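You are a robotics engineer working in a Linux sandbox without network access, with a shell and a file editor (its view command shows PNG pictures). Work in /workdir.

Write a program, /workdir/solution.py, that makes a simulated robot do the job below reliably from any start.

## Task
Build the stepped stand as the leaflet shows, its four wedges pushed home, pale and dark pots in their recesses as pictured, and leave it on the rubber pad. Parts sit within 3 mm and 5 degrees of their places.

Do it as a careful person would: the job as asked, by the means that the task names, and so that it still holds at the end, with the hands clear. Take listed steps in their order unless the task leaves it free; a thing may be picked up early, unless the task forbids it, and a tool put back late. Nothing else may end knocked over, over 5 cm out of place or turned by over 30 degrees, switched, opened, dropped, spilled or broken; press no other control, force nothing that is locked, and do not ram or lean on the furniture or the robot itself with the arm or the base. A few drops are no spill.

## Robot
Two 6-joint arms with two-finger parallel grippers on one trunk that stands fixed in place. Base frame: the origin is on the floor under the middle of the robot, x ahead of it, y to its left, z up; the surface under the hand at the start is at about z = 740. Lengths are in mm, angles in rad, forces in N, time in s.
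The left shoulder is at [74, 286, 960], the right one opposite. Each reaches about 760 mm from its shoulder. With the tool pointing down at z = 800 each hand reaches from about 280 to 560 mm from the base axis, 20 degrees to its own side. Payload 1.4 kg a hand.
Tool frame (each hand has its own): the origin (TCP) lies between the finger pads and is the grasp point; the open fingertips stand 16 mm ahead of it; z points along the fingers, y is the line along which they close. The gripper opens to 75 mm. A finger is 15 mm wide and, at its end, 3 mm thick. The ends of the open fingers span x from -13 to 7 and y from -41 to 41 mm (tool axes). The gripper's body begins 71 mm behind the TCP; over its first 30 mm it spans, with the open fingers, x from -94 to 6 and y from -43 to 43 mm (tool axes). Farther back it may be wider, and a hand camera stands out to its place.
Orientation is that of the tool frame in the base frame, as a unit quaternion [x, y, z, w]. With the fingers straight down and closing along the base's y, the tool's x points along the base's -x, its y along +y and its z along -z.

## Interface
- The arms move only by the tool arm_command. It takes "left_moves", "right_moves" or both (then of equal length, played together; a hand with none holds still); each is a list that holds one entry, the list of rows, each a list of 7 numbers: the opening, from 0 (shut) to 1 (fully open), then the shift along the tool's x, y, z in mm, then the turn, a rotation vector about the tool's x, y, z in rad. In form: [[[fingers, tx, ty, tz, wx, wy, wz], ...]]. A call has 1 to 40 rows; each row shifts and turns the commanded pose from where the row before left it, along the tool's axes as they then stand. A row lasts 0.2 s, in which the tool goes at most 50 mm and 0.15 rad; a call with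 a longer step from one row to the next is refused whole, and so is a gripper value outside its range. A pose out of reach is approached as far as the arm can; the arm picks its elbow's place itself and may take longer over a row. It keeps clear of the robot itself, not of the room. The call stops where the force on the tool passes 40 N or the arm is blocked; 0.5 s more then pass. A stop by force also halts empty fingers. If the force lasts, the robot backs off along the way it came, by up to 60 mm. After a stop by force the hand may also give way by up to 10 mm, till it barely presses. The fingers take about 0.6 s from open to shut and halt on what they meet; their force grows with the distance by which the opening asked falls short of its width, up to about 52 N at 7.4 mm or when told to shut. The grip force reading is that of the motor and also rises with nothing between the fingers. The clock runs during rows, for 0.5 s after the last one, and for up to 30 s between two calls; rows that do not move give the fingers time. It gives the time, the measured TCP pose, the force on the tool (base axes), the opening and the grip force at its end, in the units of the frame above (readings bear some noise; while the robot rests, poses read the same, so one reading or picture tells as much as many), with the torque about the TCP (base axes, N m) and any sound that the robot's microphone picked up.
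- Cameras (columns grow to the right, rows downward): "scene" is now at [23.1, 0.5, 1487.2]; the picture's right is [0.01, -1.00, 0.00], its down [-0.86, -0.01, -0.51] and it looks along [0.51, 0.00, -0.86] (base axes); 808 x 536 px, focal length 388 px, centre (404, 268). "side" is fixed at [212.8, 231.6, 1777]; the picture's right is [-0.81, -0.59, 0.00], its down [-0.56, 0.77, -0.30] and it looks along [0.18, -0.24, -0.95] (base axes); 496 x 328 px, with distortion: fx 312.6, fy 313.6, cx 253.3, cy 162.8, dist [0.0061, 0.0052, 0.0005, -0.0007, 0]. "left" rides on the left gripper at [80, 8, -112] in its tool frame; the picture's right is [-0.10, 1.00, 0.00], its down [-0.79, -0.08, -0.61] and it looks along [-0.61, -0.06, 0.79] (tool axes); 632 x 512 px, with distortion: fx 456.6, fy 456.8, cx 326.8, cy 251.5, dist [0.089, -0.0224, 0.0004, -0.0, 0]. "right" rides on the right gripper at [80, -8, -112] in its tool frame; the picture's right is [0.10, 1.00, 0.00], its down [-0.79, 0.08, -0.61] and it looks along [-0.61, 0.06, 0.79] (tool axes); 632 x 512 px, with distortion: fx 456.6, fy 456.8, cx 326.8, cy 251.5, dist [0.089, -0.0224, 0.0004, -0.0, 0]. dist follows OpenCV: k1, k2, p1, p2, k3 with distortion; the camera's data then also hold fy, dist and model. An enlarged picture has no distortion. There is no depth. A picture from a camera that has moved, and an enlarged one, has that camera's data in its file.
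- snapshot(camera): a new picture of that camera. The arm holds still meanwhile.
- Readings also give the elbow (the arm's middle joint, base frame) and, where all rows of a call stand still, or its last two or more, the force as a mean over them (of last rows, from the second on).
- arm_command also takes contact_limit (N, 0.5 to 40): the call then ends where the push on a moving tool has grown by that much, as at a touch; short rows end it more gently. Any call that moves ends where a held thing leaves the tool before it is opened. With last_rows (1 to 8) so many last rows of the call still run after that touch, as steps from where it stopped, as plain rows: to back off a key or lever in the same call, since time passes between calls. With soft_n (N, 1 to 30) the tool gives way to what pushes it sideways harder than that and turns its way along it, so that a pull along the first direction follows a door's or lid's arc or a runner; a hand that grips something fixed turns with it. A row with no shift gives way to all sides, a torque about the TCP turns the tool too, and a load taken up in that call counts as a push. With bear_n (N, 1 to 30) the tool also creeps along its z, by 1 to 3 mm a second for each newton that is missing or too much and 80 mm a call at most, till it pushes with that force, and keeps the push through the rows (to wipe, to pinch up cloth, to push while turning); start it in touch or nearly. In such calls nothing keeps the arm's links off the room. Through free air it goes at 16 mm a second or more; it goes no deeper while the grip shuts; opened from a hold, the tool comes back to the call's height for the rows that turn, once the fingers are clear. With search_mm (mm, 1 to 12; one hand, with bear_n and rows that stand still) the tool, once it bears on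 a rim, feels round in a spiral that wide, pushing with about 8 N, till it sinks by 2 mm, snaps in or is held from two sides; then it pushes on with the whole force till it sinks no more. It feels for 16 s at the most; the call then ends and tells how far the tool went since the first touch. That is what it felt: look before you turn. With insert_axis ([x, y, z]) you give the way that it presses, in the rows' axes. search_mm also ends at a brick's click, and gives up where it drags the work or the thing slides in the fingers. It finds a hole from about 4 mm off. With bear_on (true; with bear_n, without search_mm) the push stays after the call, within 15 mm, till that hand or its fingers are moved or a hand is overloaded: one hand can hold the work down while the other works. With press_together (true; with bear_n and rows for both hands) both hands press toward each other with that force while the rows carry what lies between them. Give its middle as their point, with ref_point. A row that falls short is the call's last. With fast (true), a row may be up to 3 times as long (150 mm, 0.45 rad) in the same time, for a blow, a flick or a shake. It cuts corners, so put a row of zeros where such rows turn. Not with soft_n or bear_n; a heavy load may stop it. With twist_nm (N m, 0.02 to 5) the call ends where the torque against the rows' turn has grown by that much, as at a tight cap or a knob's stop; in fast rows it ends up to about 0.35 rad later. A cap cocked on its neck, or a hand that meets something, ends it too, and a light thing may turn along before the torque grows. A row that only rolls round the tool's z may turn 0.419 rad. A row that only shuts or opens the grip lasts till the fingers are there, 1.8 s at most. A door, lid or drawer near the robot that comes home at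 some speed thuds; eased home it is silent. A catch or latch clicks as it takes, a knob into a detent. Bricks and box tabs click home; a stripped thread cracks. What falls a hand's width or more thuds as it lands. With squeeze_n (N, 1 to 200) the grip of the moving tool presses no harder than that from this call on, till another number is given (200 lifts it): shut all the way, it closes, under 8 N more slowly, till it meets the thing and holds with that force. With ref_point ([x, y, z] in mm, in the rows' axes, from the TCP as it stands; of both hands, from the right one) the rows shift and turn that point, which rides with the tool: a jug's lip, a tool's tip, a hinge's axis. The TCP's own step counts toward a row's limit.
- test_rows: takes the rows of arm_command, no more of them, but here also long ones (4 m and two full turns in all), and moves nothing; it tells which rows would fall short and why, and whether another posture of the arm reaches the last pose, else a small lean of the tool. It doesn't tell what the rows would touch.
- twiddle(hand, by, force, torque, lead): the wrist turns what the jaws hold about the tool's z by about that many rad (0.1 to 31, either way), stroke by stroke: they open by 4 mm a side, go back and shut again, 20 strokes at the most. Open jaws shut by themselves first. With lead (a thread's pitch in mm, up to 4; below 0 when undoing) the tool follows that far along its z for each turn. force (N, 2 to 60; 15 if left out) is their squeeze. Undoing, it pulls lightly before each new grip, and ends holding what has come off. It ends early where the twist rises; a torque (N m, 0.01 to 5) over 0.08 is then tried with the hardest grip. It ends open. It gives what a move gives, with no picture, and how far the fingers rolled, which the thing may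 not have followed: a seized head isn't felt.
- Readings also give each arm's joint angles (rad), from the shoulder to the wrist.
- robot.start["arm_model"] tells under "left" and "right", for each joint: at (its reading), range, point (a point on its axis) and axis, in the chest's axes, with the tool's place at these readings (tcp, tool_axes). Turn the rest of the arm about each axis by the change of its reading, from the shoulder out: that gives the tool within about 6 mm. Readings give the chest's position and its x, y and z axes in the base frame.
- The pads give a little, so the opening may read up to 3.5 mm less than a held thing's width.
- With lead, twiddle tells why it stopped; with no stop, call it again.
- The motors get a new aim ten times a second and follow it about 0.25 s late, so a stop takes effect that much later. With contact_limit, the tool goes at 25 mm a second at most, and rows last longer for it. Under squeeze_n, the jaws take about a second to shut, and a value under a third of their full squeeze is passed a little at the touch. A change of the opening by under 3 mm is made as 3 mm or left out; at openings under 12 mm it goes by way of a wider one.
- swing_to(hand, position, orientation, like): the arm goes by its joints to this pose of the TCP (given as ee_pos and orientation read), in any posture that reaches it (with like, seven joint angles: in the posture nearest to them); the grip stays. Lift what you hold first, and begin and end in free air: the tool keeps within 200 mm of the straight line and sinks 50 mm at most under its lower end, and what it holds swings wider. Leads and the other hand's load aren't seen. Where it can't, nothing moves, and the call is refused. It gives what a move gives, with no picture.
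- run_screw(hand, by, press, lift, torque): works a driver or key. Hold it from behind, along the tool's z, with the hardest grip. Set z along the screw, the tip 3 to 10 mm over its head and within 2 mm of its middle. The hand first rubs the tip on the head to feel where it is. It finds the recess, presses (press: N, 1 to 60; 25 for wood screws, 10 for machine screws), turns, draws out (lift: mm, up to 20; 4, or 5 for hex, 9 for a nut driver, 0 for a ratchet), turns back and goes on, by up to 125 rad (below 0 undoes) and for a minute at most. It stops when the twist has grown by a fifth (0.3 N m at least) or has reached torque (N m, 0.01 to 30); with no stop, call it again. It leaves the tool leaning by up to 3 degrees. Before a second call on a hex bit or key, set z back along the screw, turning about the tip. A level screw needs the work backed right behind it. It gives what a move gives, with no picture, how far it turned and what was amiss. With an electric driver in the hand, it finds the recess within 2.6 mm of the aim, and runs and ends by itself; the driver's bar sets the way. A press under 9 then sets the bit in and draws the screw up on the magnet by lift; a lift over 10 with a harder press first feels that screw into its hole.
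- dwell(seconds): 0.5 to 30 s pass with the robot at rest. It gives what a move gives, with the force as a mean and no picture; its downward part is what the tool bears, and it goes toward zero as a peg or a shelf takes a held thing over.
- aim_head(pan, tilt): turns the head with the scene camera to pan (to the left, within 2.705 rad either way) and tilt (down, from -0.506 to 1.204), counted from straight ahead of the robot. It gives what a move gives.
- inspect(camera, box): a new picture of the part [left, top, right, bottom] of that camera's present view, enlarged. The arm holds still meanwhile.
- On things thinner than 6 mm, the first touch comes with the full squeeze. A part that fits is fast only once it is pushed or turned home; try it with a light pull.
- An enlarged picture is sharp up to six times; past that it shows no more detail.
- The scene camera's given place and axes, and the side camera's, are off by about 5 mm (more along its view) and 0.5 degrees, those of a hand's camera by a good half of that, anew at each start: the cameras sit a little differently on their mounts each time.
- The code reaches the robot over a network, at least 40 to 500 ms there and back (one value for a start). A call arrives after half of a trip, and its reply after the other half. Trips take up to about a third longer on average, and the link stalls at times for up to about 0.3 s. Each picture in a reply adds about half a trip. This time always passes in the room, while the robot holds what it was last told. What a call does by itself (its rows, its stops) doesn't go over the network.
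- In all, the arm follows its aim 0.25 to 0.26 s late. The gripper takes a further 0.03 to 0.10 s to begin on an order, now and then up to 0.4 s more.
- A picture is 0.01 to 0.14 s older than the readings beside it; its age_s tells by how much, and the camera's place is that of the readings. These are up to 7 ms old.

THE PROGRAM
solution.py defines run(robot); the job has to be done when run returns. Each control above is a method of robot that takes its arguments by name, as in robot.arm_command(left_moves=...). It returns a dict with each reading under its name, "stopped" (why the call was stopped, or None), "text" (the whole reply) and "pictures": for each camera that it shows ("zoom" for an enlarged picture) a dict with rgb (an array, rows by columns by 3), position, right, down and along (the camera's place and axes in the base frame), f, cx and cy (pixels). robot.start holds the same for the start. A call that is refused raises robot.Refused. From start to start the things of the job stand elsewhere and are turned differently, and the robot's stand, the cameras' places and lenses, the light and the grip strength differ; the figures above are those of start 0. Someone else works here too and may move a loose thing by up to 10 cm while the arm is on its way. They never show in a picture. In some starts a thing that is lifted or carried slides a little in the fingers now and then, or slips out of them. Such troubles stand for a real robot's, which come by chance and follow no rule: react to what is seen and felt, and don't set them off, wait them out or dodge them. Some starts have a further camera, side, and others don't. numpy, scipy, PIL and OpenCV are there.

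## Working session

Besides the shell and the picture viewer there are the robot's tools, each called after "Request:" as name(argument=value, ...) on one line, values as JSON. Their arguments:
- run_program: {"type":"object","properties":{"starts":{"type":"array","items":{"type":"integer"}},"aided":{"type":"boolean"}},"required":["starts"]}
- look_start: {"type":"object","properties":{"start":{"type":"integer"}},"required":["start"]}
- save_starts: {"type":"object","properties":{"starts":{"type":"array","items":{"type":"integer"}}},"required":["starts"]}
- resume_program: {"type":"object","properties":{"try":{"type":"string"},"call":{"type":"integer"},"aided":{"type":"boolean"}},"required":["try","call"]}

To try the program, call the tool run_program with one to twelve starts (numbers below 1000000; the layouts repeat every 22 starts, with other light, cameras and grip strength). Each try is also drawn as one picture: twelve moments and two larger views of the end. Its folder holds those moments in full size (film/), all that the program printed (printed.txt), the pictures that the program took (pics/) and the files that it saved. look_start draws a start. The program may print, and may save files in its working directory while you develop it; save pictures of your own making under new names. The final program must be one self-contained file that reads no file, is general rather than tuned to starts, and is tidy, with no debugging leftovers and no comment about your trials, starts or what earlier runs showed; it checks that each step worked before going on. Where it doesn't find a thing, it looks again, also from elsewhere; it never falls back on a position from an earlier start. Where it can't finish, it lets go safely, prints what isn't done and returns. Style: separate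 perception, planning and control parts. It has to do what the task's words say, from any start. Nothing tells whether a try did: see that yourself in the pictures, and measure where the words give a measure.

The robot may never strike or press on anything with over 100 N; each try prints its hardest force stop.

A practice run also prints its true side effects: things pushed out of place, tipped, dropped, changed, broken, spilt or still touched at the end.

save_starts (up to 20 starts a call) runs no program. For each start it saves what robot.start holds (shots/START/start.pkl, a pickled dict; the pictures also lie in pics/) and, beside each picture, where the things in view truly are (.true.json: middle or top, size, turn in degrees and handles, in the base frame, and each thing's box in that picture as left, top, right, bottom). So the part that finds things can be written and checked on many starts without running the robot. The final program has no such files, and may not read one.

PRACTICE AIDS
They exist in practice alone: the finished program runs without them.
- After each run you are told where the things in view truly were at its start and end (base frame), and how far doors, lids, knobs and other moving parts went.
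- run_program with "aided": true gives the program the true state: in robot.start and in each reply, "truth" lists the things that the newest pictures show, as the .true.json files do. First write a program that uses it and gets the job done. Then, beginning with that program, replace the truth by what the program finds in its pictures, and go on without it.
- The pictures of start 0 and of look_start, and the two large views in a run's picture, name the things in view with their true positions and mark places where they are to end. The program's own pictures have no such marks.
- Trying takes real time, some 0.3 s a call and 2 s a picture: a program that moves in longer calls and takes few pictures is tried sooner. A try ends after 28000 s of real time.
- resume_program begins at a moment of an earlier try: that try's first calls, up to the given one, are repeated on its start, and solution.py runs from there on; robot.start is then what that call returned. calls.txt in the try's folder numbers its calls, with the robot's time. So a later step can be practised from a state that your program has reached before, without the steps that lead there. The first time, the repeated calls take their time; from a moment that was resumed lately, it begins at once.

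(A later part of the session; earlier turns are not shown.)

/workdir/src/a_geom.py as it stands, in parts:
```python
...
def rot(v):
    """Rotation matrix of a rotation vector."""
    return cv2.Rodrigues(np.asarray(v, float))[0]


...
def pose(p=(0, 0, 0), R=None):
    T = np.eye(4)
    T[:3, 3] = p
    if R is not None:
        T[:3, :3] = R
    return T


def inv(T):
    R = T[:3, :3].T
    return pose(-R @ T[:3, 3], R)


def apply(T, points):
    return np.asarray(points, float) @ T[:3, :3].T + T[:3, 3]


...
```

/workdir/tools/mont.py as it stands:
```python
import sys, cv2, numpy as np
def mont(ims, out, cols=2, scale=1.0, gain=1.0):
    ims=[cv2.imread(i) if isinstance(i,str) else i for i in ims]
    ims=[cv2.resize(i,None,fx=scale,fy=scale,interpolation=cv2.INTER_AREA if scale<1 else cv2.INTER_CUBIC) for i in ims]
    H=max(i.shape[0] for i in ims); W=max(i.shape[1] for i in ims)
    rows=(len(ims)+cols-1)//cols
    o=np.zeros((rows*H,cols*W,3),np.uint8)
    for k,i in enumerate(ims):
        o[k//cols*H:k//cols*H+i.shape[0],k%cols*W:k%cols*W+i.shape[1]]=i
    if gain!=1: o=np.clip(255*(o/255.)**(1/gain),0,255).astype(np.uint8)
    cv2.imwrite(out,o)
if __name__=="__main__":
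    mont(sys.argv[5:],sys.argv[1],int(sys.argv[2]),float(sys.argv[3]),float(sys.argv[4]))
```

View /workdir/pics/a.png

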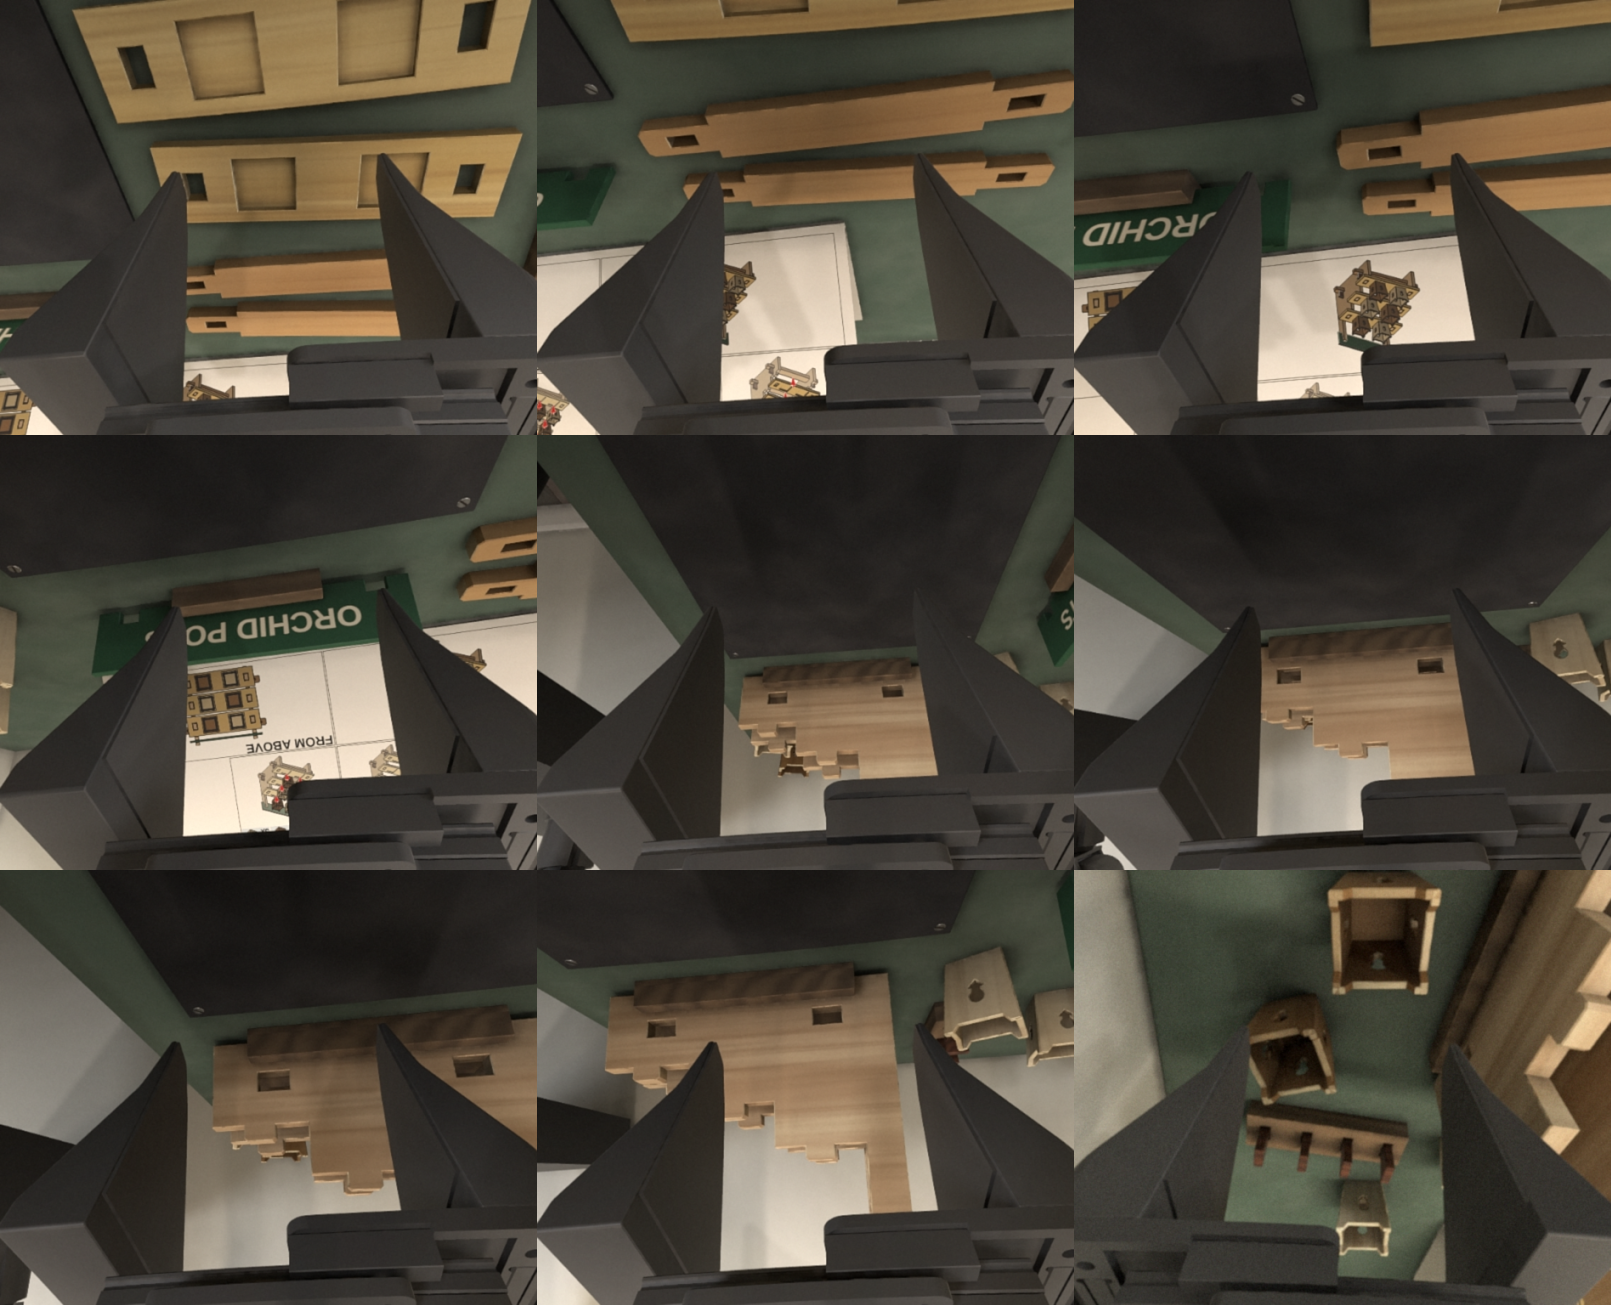

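View /workdir/pics/b.png

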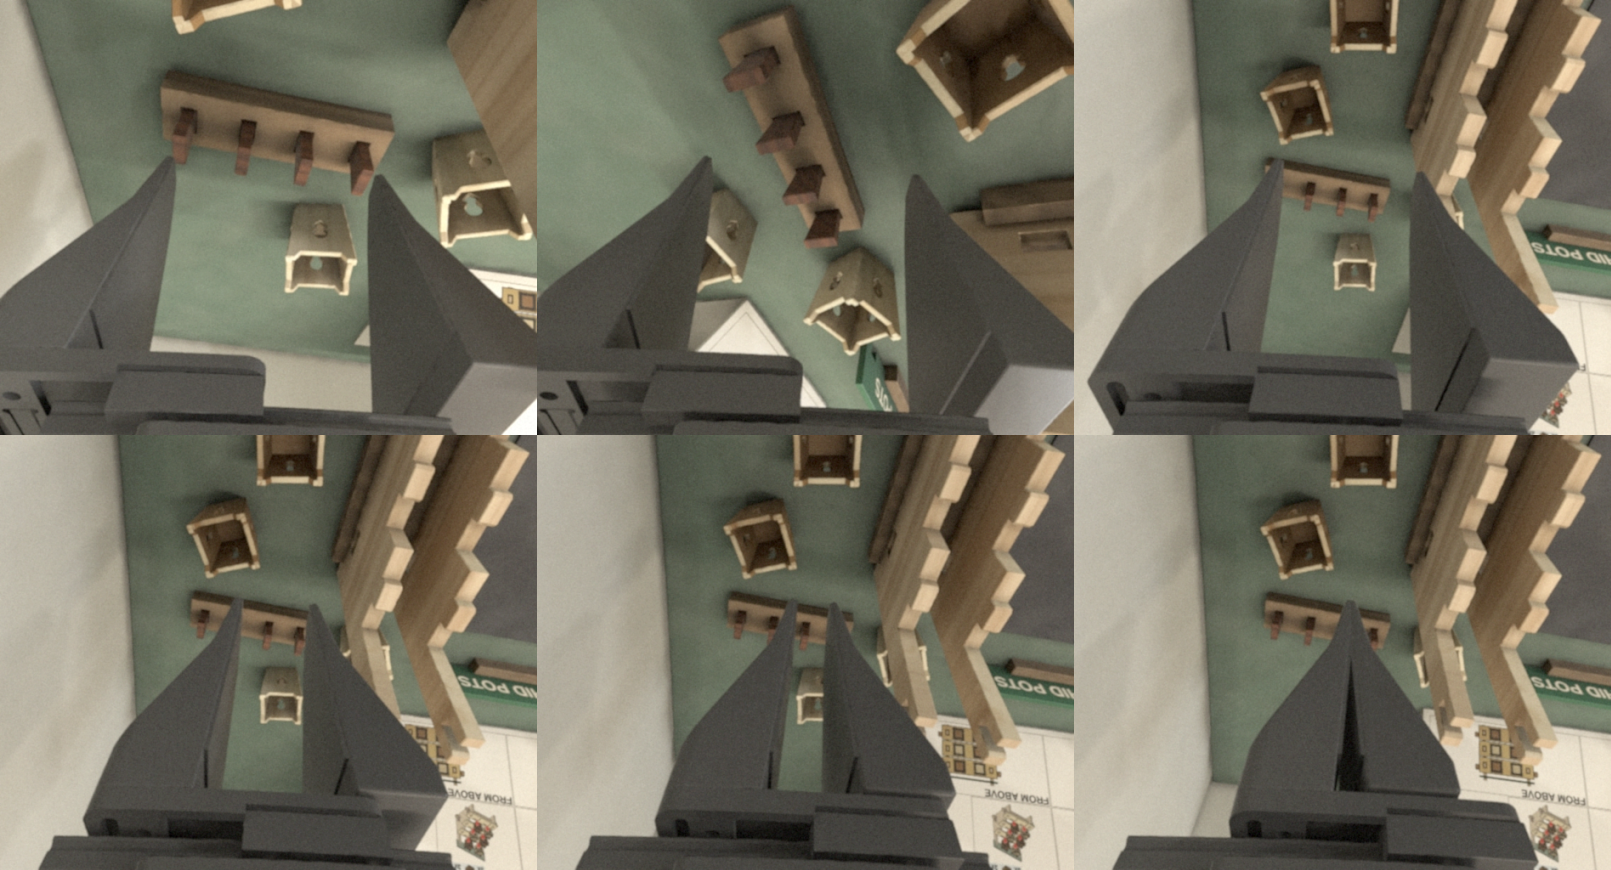

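```bash
cd /workdir/runs/004_start7; python3 ../../tools/mont.py ../../pics/a.png 2 1 1.4 s001.png s002.png s003.png s004.png s005.png s006.png; python3 -c "
import pickle
L=pickle.load(open('log.pkl','rb'))
for l in L[:7]: print(l['pic'])
" | cut -c1-300
```

```text
{'position': array([ 2.2300e+01, -1.1000e+00,  1.4863e+03]), 'right': array([-2.070e-02, -9.998e-01,  2.000e-04]), 'down': array([-0.8669,  0.0178, -0.4982]), 'along': array([ 0.4981, -0.0105, -0.8671]), 'f': 357.8, 'cx': 404.0, 'cy': 268.0, 'age_s': 0.04}
{'position': array([ 2.2300e+01, -1.1000e+00,  1.4863e+03]), 'right': array([-2.070e-02, -9.998e-01,  2.000e-04]), 'down': array([-0.8669,  0.0178, -0.4982]), 'along': array([ 0.4981, -0.0105, -0.8671]), 'f': 2131.0, 'cx': 1038.3, 'cy': 553.9, 'age_s': 0.046}
{'position': array([ 2.2300e+01, -1.1000e+00,  1.4863e+03]), 'right': array([-2.070e-02, -9.998e-01,  2.000e-04]), 'down': array([-0.8669,  0.0178, -0.4982]), 'along': array([ 0.4981, -0.0105, -0.8671]), 'f': 2131.0, 'cx': 1127.6, 'cy': 107.2, 'age_s': 0.042}
{'position': array([ 2.2300e+01, -1.1000e+00,  1.4863e+03]), 'right': array([-2.070e-02, -9.998e-01,  2.000e-04]), 'down': array([-0.8669,  0.0178, -0.4982]), 'along': array([ 0.4981, -0.0105, -0.8671]), 'f': 2131.0, 'cx': 442.7, 'cy': 583.6, 'age_s': 0.028}
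{'position': array([ 2.2300e+01, -1.1000e+00,  1.4863e+03]), 'right': array([-2.070e-02, -9.998e-01,  2.000e-04]), 'down': array([-0.8669,  0.0178, -0.4982]), 'along': array([ 0.4981, -0.0105, -0.8671]), 'f': 2131.0, 'cx': 472.5, 'cy': 137.0, 'age_s': 0.015}
{'position': array([ 2.2300e+01, -1.1000e+00,  1.4863e+03]), 'right': array([-2.070e-02, -9.998e-01,  2.000e-04]), 'down': array([-0.8669,  0.0178, -0.4982]), 'along': array([ 0.4981, -0.0105, -0.8671]), 'f': 2131.0, 'cx': -301.7, 'cy': 643.2, 'age_s': 0.034}
{'position': array([ 2.2300e+01, -1.1000e+00,  1.4863e+03]), 'right': array([-2.070e-02, -9.998e-01,  2.000e-04]), 'down': array([-0.8669,  0.0178, -0.4982]), 'along': array([ 0.4981, -0.0105, -0.8671]), 'f': 2131.0, 'cx': -361.3, 'cy': 137.0, 'age_s': 0.031}
```

View /workdir/pics/a.png

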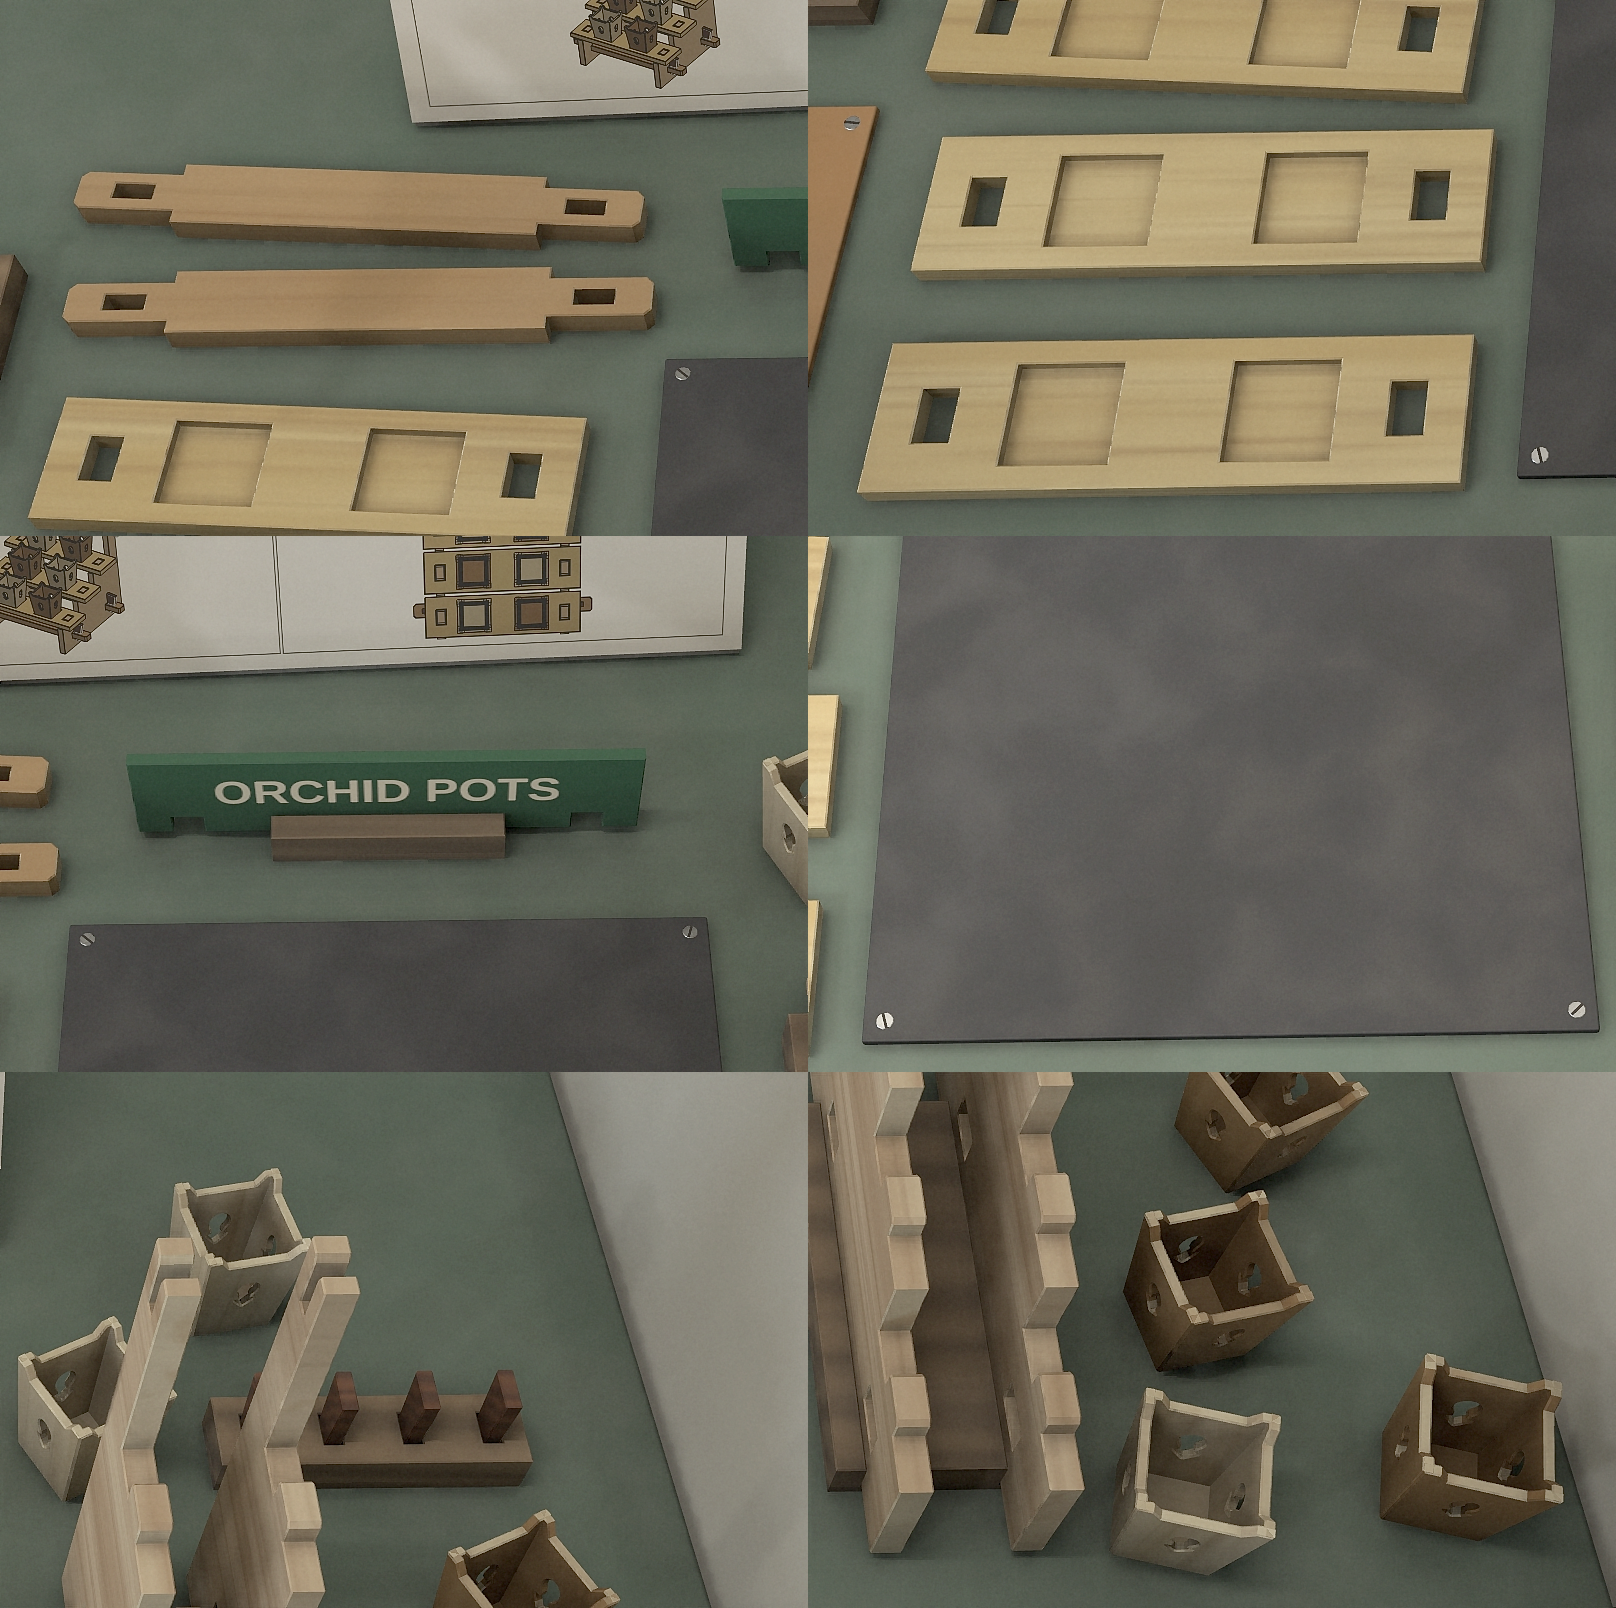

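```bash
cd /workdir; cat > tools/rect.py <<'EOF'
import sys; sys.path.insert(0,'/workdir/src')
from a_geom import *
import pickle
from scipy.optimize import least_squares
def camT(p): 
    R=np.array([p['right'],p['down'],p['along']]).T
    u,_,vt=np.linalg.svd(R); return pose(p['position'],u@vt)
def proj(p,T,P):
    q=apply(inv(T),P); x=q[...,0]/q[...,2]; y=q[...,1]/q[...,2]
    if 'dist' in p:
        k1,k2,p1,p2,k3=p['dist']; r2=x*x+y*y; s=1+k1*r2+k2*r2*r2+k3*r2**3
        x,y=x*s+2*p1*x*y+p2*(r2+2*x*x), y*s+p1*(r2+2*y*y)+2*p2*x*y
    return np.stack([p['f']*x+p['cx']-.5,p.get('fy',p['f'])*y+p['cy']-.5],-1)
def rectify(img,p,T,O,U,V,ur,vr,ppm=6,grid=10,gain=1.3):
    u=np.arange(ur[0]*ppm,ur[1]*ppm+1)/ppm; v=np.arange(vr[1]*ppm,vr[0]*ppm-1,-1)/ppm
    P=np.asarray(O,float)+u[None,:,None]*np.asarray(U,float)+v[:,None,None]*np.asarray(V,float)
    uv=proj(p,T,P).astype(np.float32)
    o=cv2.remap(img,uv[...,0],uv[...,1],cv2.INTER_CUBIC)
    o=np.clip(255*(o/255.)**(1/gain),0,255).astype(np.uint8)
    for a in range(-300,301,grid):
        for b in range(-300,301,grid):
            x=int((a-ur[0])*ppm); y=int((vr[1]-b)*ppm)
            if 0<=x<o.shape[1] and 0<=y<o.shape[0]: cv2.drawMarker(o,(x,y),(255,0,0),cv2.MARKER_CROSS,5,1)
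        x=int((a-ur[0])*ppm); y=int((vr[1]-a)*ppm)
        cv2.putText(o,str(a),(x-8,10),0,0.35,(255,255,255)); cv2.putText(o,str(a),(0,y+3),0,0.35,(255,255,255))
    return o
def solve(obs,T0,sp=5,sr=0.009,s=0.7):
    def mk(x): return pose(T0[:3,3]+x[:3],rot(x[3:])@T0[:3,:3])
    def f(x): return np.concatenate([(proj(p,mk(x),np.array(P,float))-np.array(uv))/s for p,P,uv in obs]+[x[:3]/sp,x[3:]/sr])
    r=least_squares(f,np.zeros(6),x_scale=[1,1,1,.001,.001,.001]); print('corr',np.round(r.x[:3],1),np.round(np.degrees(r.x[3:]),2),'res',np.round(r.fun[:-6]*s,1)); return mk(r.x)
EOF
cat > tools/m1.py <<'EOF'
from rect import *
from mont import mont
d='/workdir/runs/004_start7/'
L=pickle.load(open(d+'log.pkl','rb')); P=[l['pic'] for l in L]; I=[cv2.imread(d+'s%03d.png'%i) for i in range(len(L))]
obs=[(P[3],(540,135,744),(69.5,389.5)),(P[3],(540,-135,744),(707,381.5)),(P[4],(290,135,744),(54,505)),(P[4],(290,-135,744),(791.5,491)),
 (P[2],(344,370,750),(84,344)),(P[2],(286,370,750),(49.5,492)),(P[1],(583,345,752),(178,272))][:6]
T=solve(obs,camT(P[3]))
np.save('/workdir/tools/T4.npy',T)
a=rectify(I[1],P[1],T,(567,265,752),(0,-1,0),(1,0,0),(-130,130),(-25,25))
b=rectify(I[2],P[2],T,(403,262,750),(0,-1,0),(1,0,0),(-130,130),(-35,35))
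c=rectify(I[3],P[3],T,(607,0,740),(0,-1,0),(0,0,1),(-130,130),(-15,55))
cv2.imwrite('/workdir/pics/a.png',np.vstack([a,b,c]))
EOF
cd tools; python3 m1.py
```

```text
corr [-8.  -4.8 -1.6] [-0.42 -0.16 -0.06] res [-0.3 -0.1 -1.3 -0.6 -0.2  0.3  1.   1.   1.1 -0.7 -0.4  0.1]
```

View /workdir/pics/a.png

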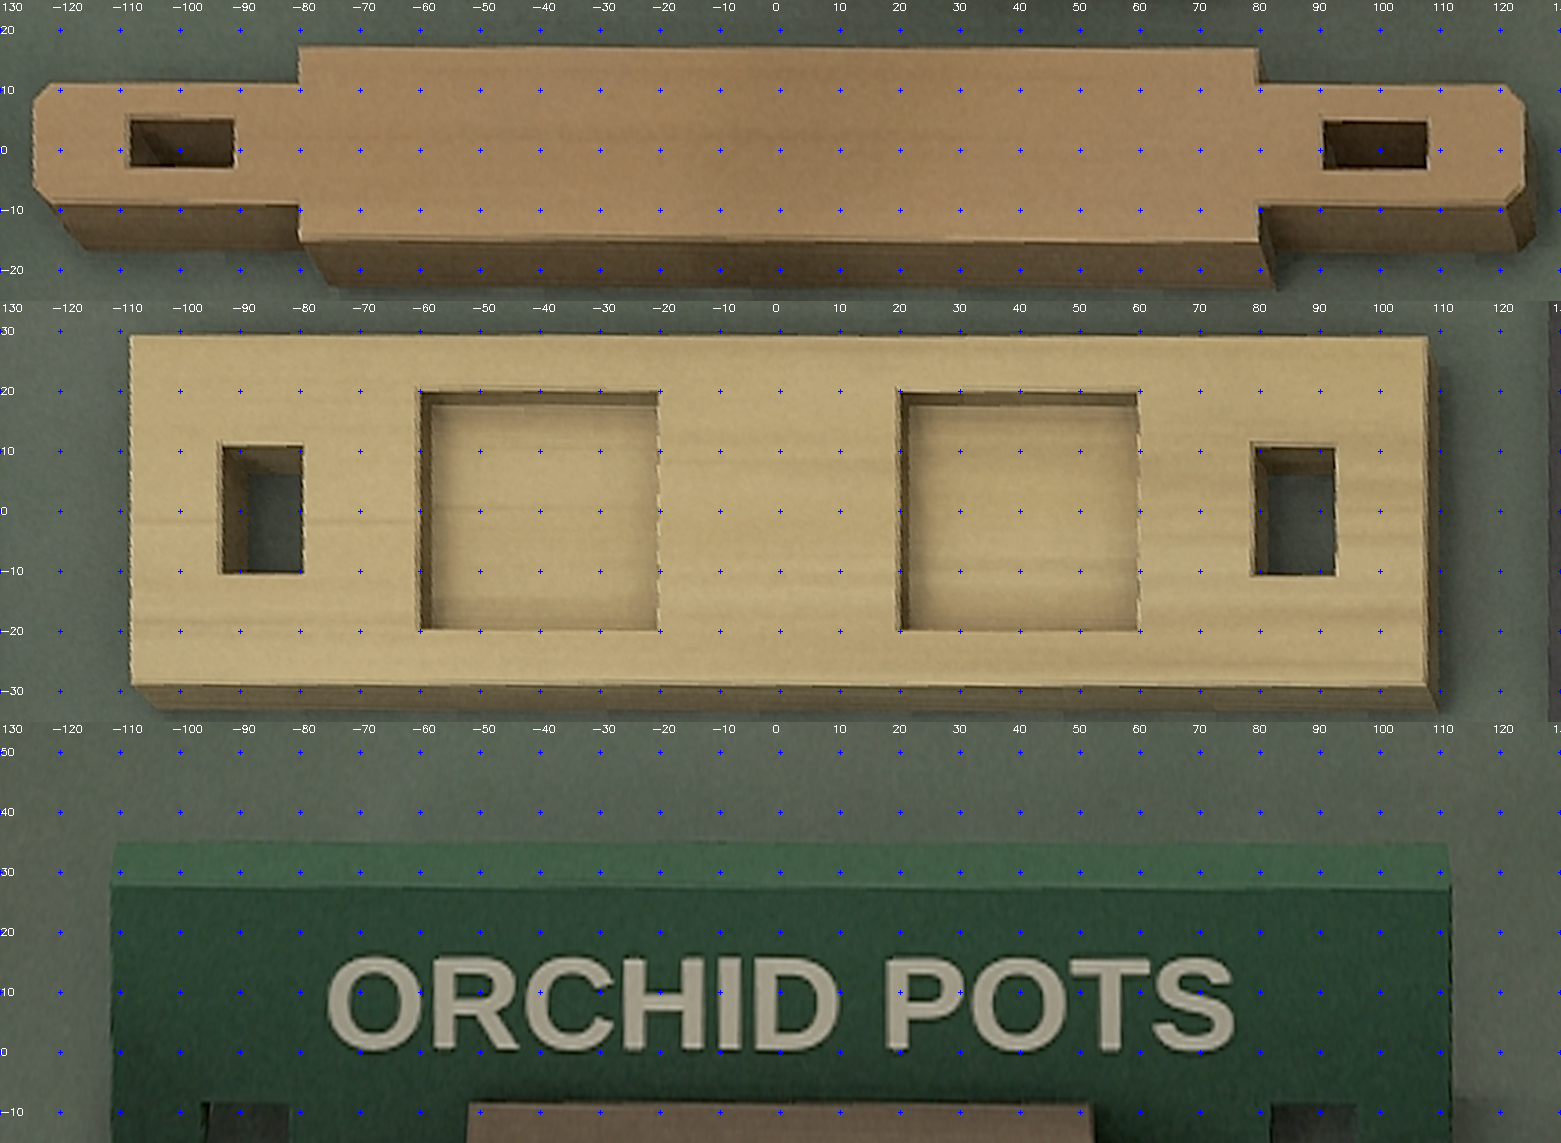

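```bash
cd /workdir/runs/004_start7; python3 ../../tools/mont.py ../../pics/a.png 1 2.4 1.3 s014.png
```

```text
(no output)
```

View /workdir/pics/a.png

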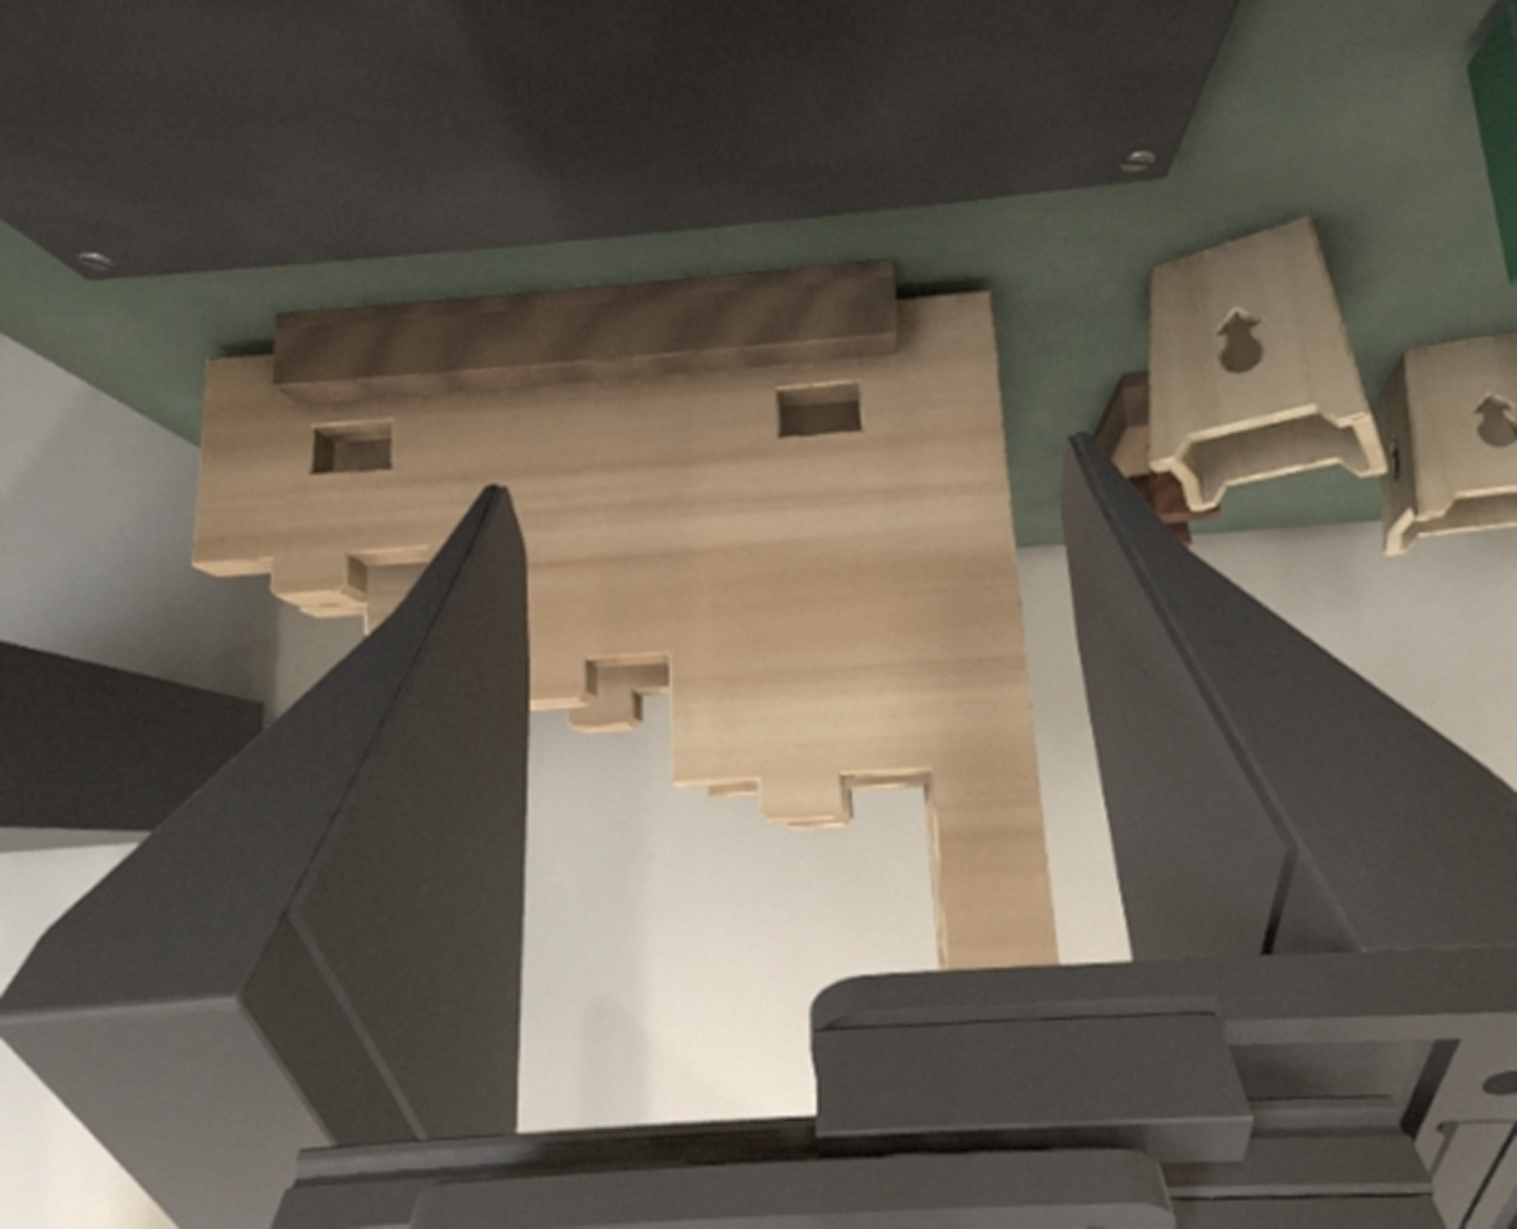

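```bash
cd /workdir/tools; cat > m2.py <<'EOF'
from rect import *
d='/workdir/runs/004_start7/'
L=pickle.load(open(d+'log.pkl','rb')); P=[l['pic'] for l in L]; I=[cv2.imread(d+'s%03d.png'%i) for i in range(len(L))]
s=lambda u,v:((u+.5)/2.4-.5,(v+.5)/2.4-.5)
p=P[14]; T0=camT(p)
pts=[((293.5,-173,745),s(207,359)),((504.5,-173,745),s(990,292)),((290,-135,744),s(88,281)),((540,-135,744),s(1167,176))]
def mk(x): return pose(T0[:3,3]+x[:3],rot(x[3:6])@T0[:3,:3])
def f(x):
    T=mk(x)
    ex=[((504.5,-173,x[6]),s(1058,960)),((293.5,-173,x[7]),s(194,566)),((x[8],-135,744),s(600,243)),((540,x[9],744),s(1236,0)),((290,x[10],744),s(0,216))]
    return np.concatenate([(proj(p,T,np.array(a,float))-b)/.4 for a,b in pts+ex]+[x[:3]/10,x[3:6]/.05])
r=least_squares(f,np.r_[np.zeros(6),900,800,400,-80,-100]); print(np.round(r.x,3),np.round(r.fun*.4,1))
T=mk(r.x)
a=rectify(I[14],p,T,(293.5,-173,745),(1,0,0),(0,0,1),(-15,230),(-10,170))
cv2.imwrite('/workdir/pics/a.png',a)
T=np.load('T4.npy')
b=rectify(I[5],P[5],T,(293.5,-225,745),(1,0,0),(0,0,1),(120,230),(100,215))
cv2.imwrite('/workdir/pics/b.png',b)
EOF
python3 m2.py
```

```text
[ 7.90800e+00  7.89200e+00 -8.40000e-02  2.40000e-02  1.90000e-02
 -3.40000e-02  9.09878e+02  8.03274e+02  4.12076e+02 -8.51210e+01
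 -1.08599e+02] [ 0.1  0.1 -0.3 -1.   1.4  0.7  0.1  0.9 -0.   0.  -1.4 -0.1 -0.1 -1.3
  0.3  0.1 -0.3  0.4  0.3  0.3 -0.   0.2  0.2 -0.3]
```

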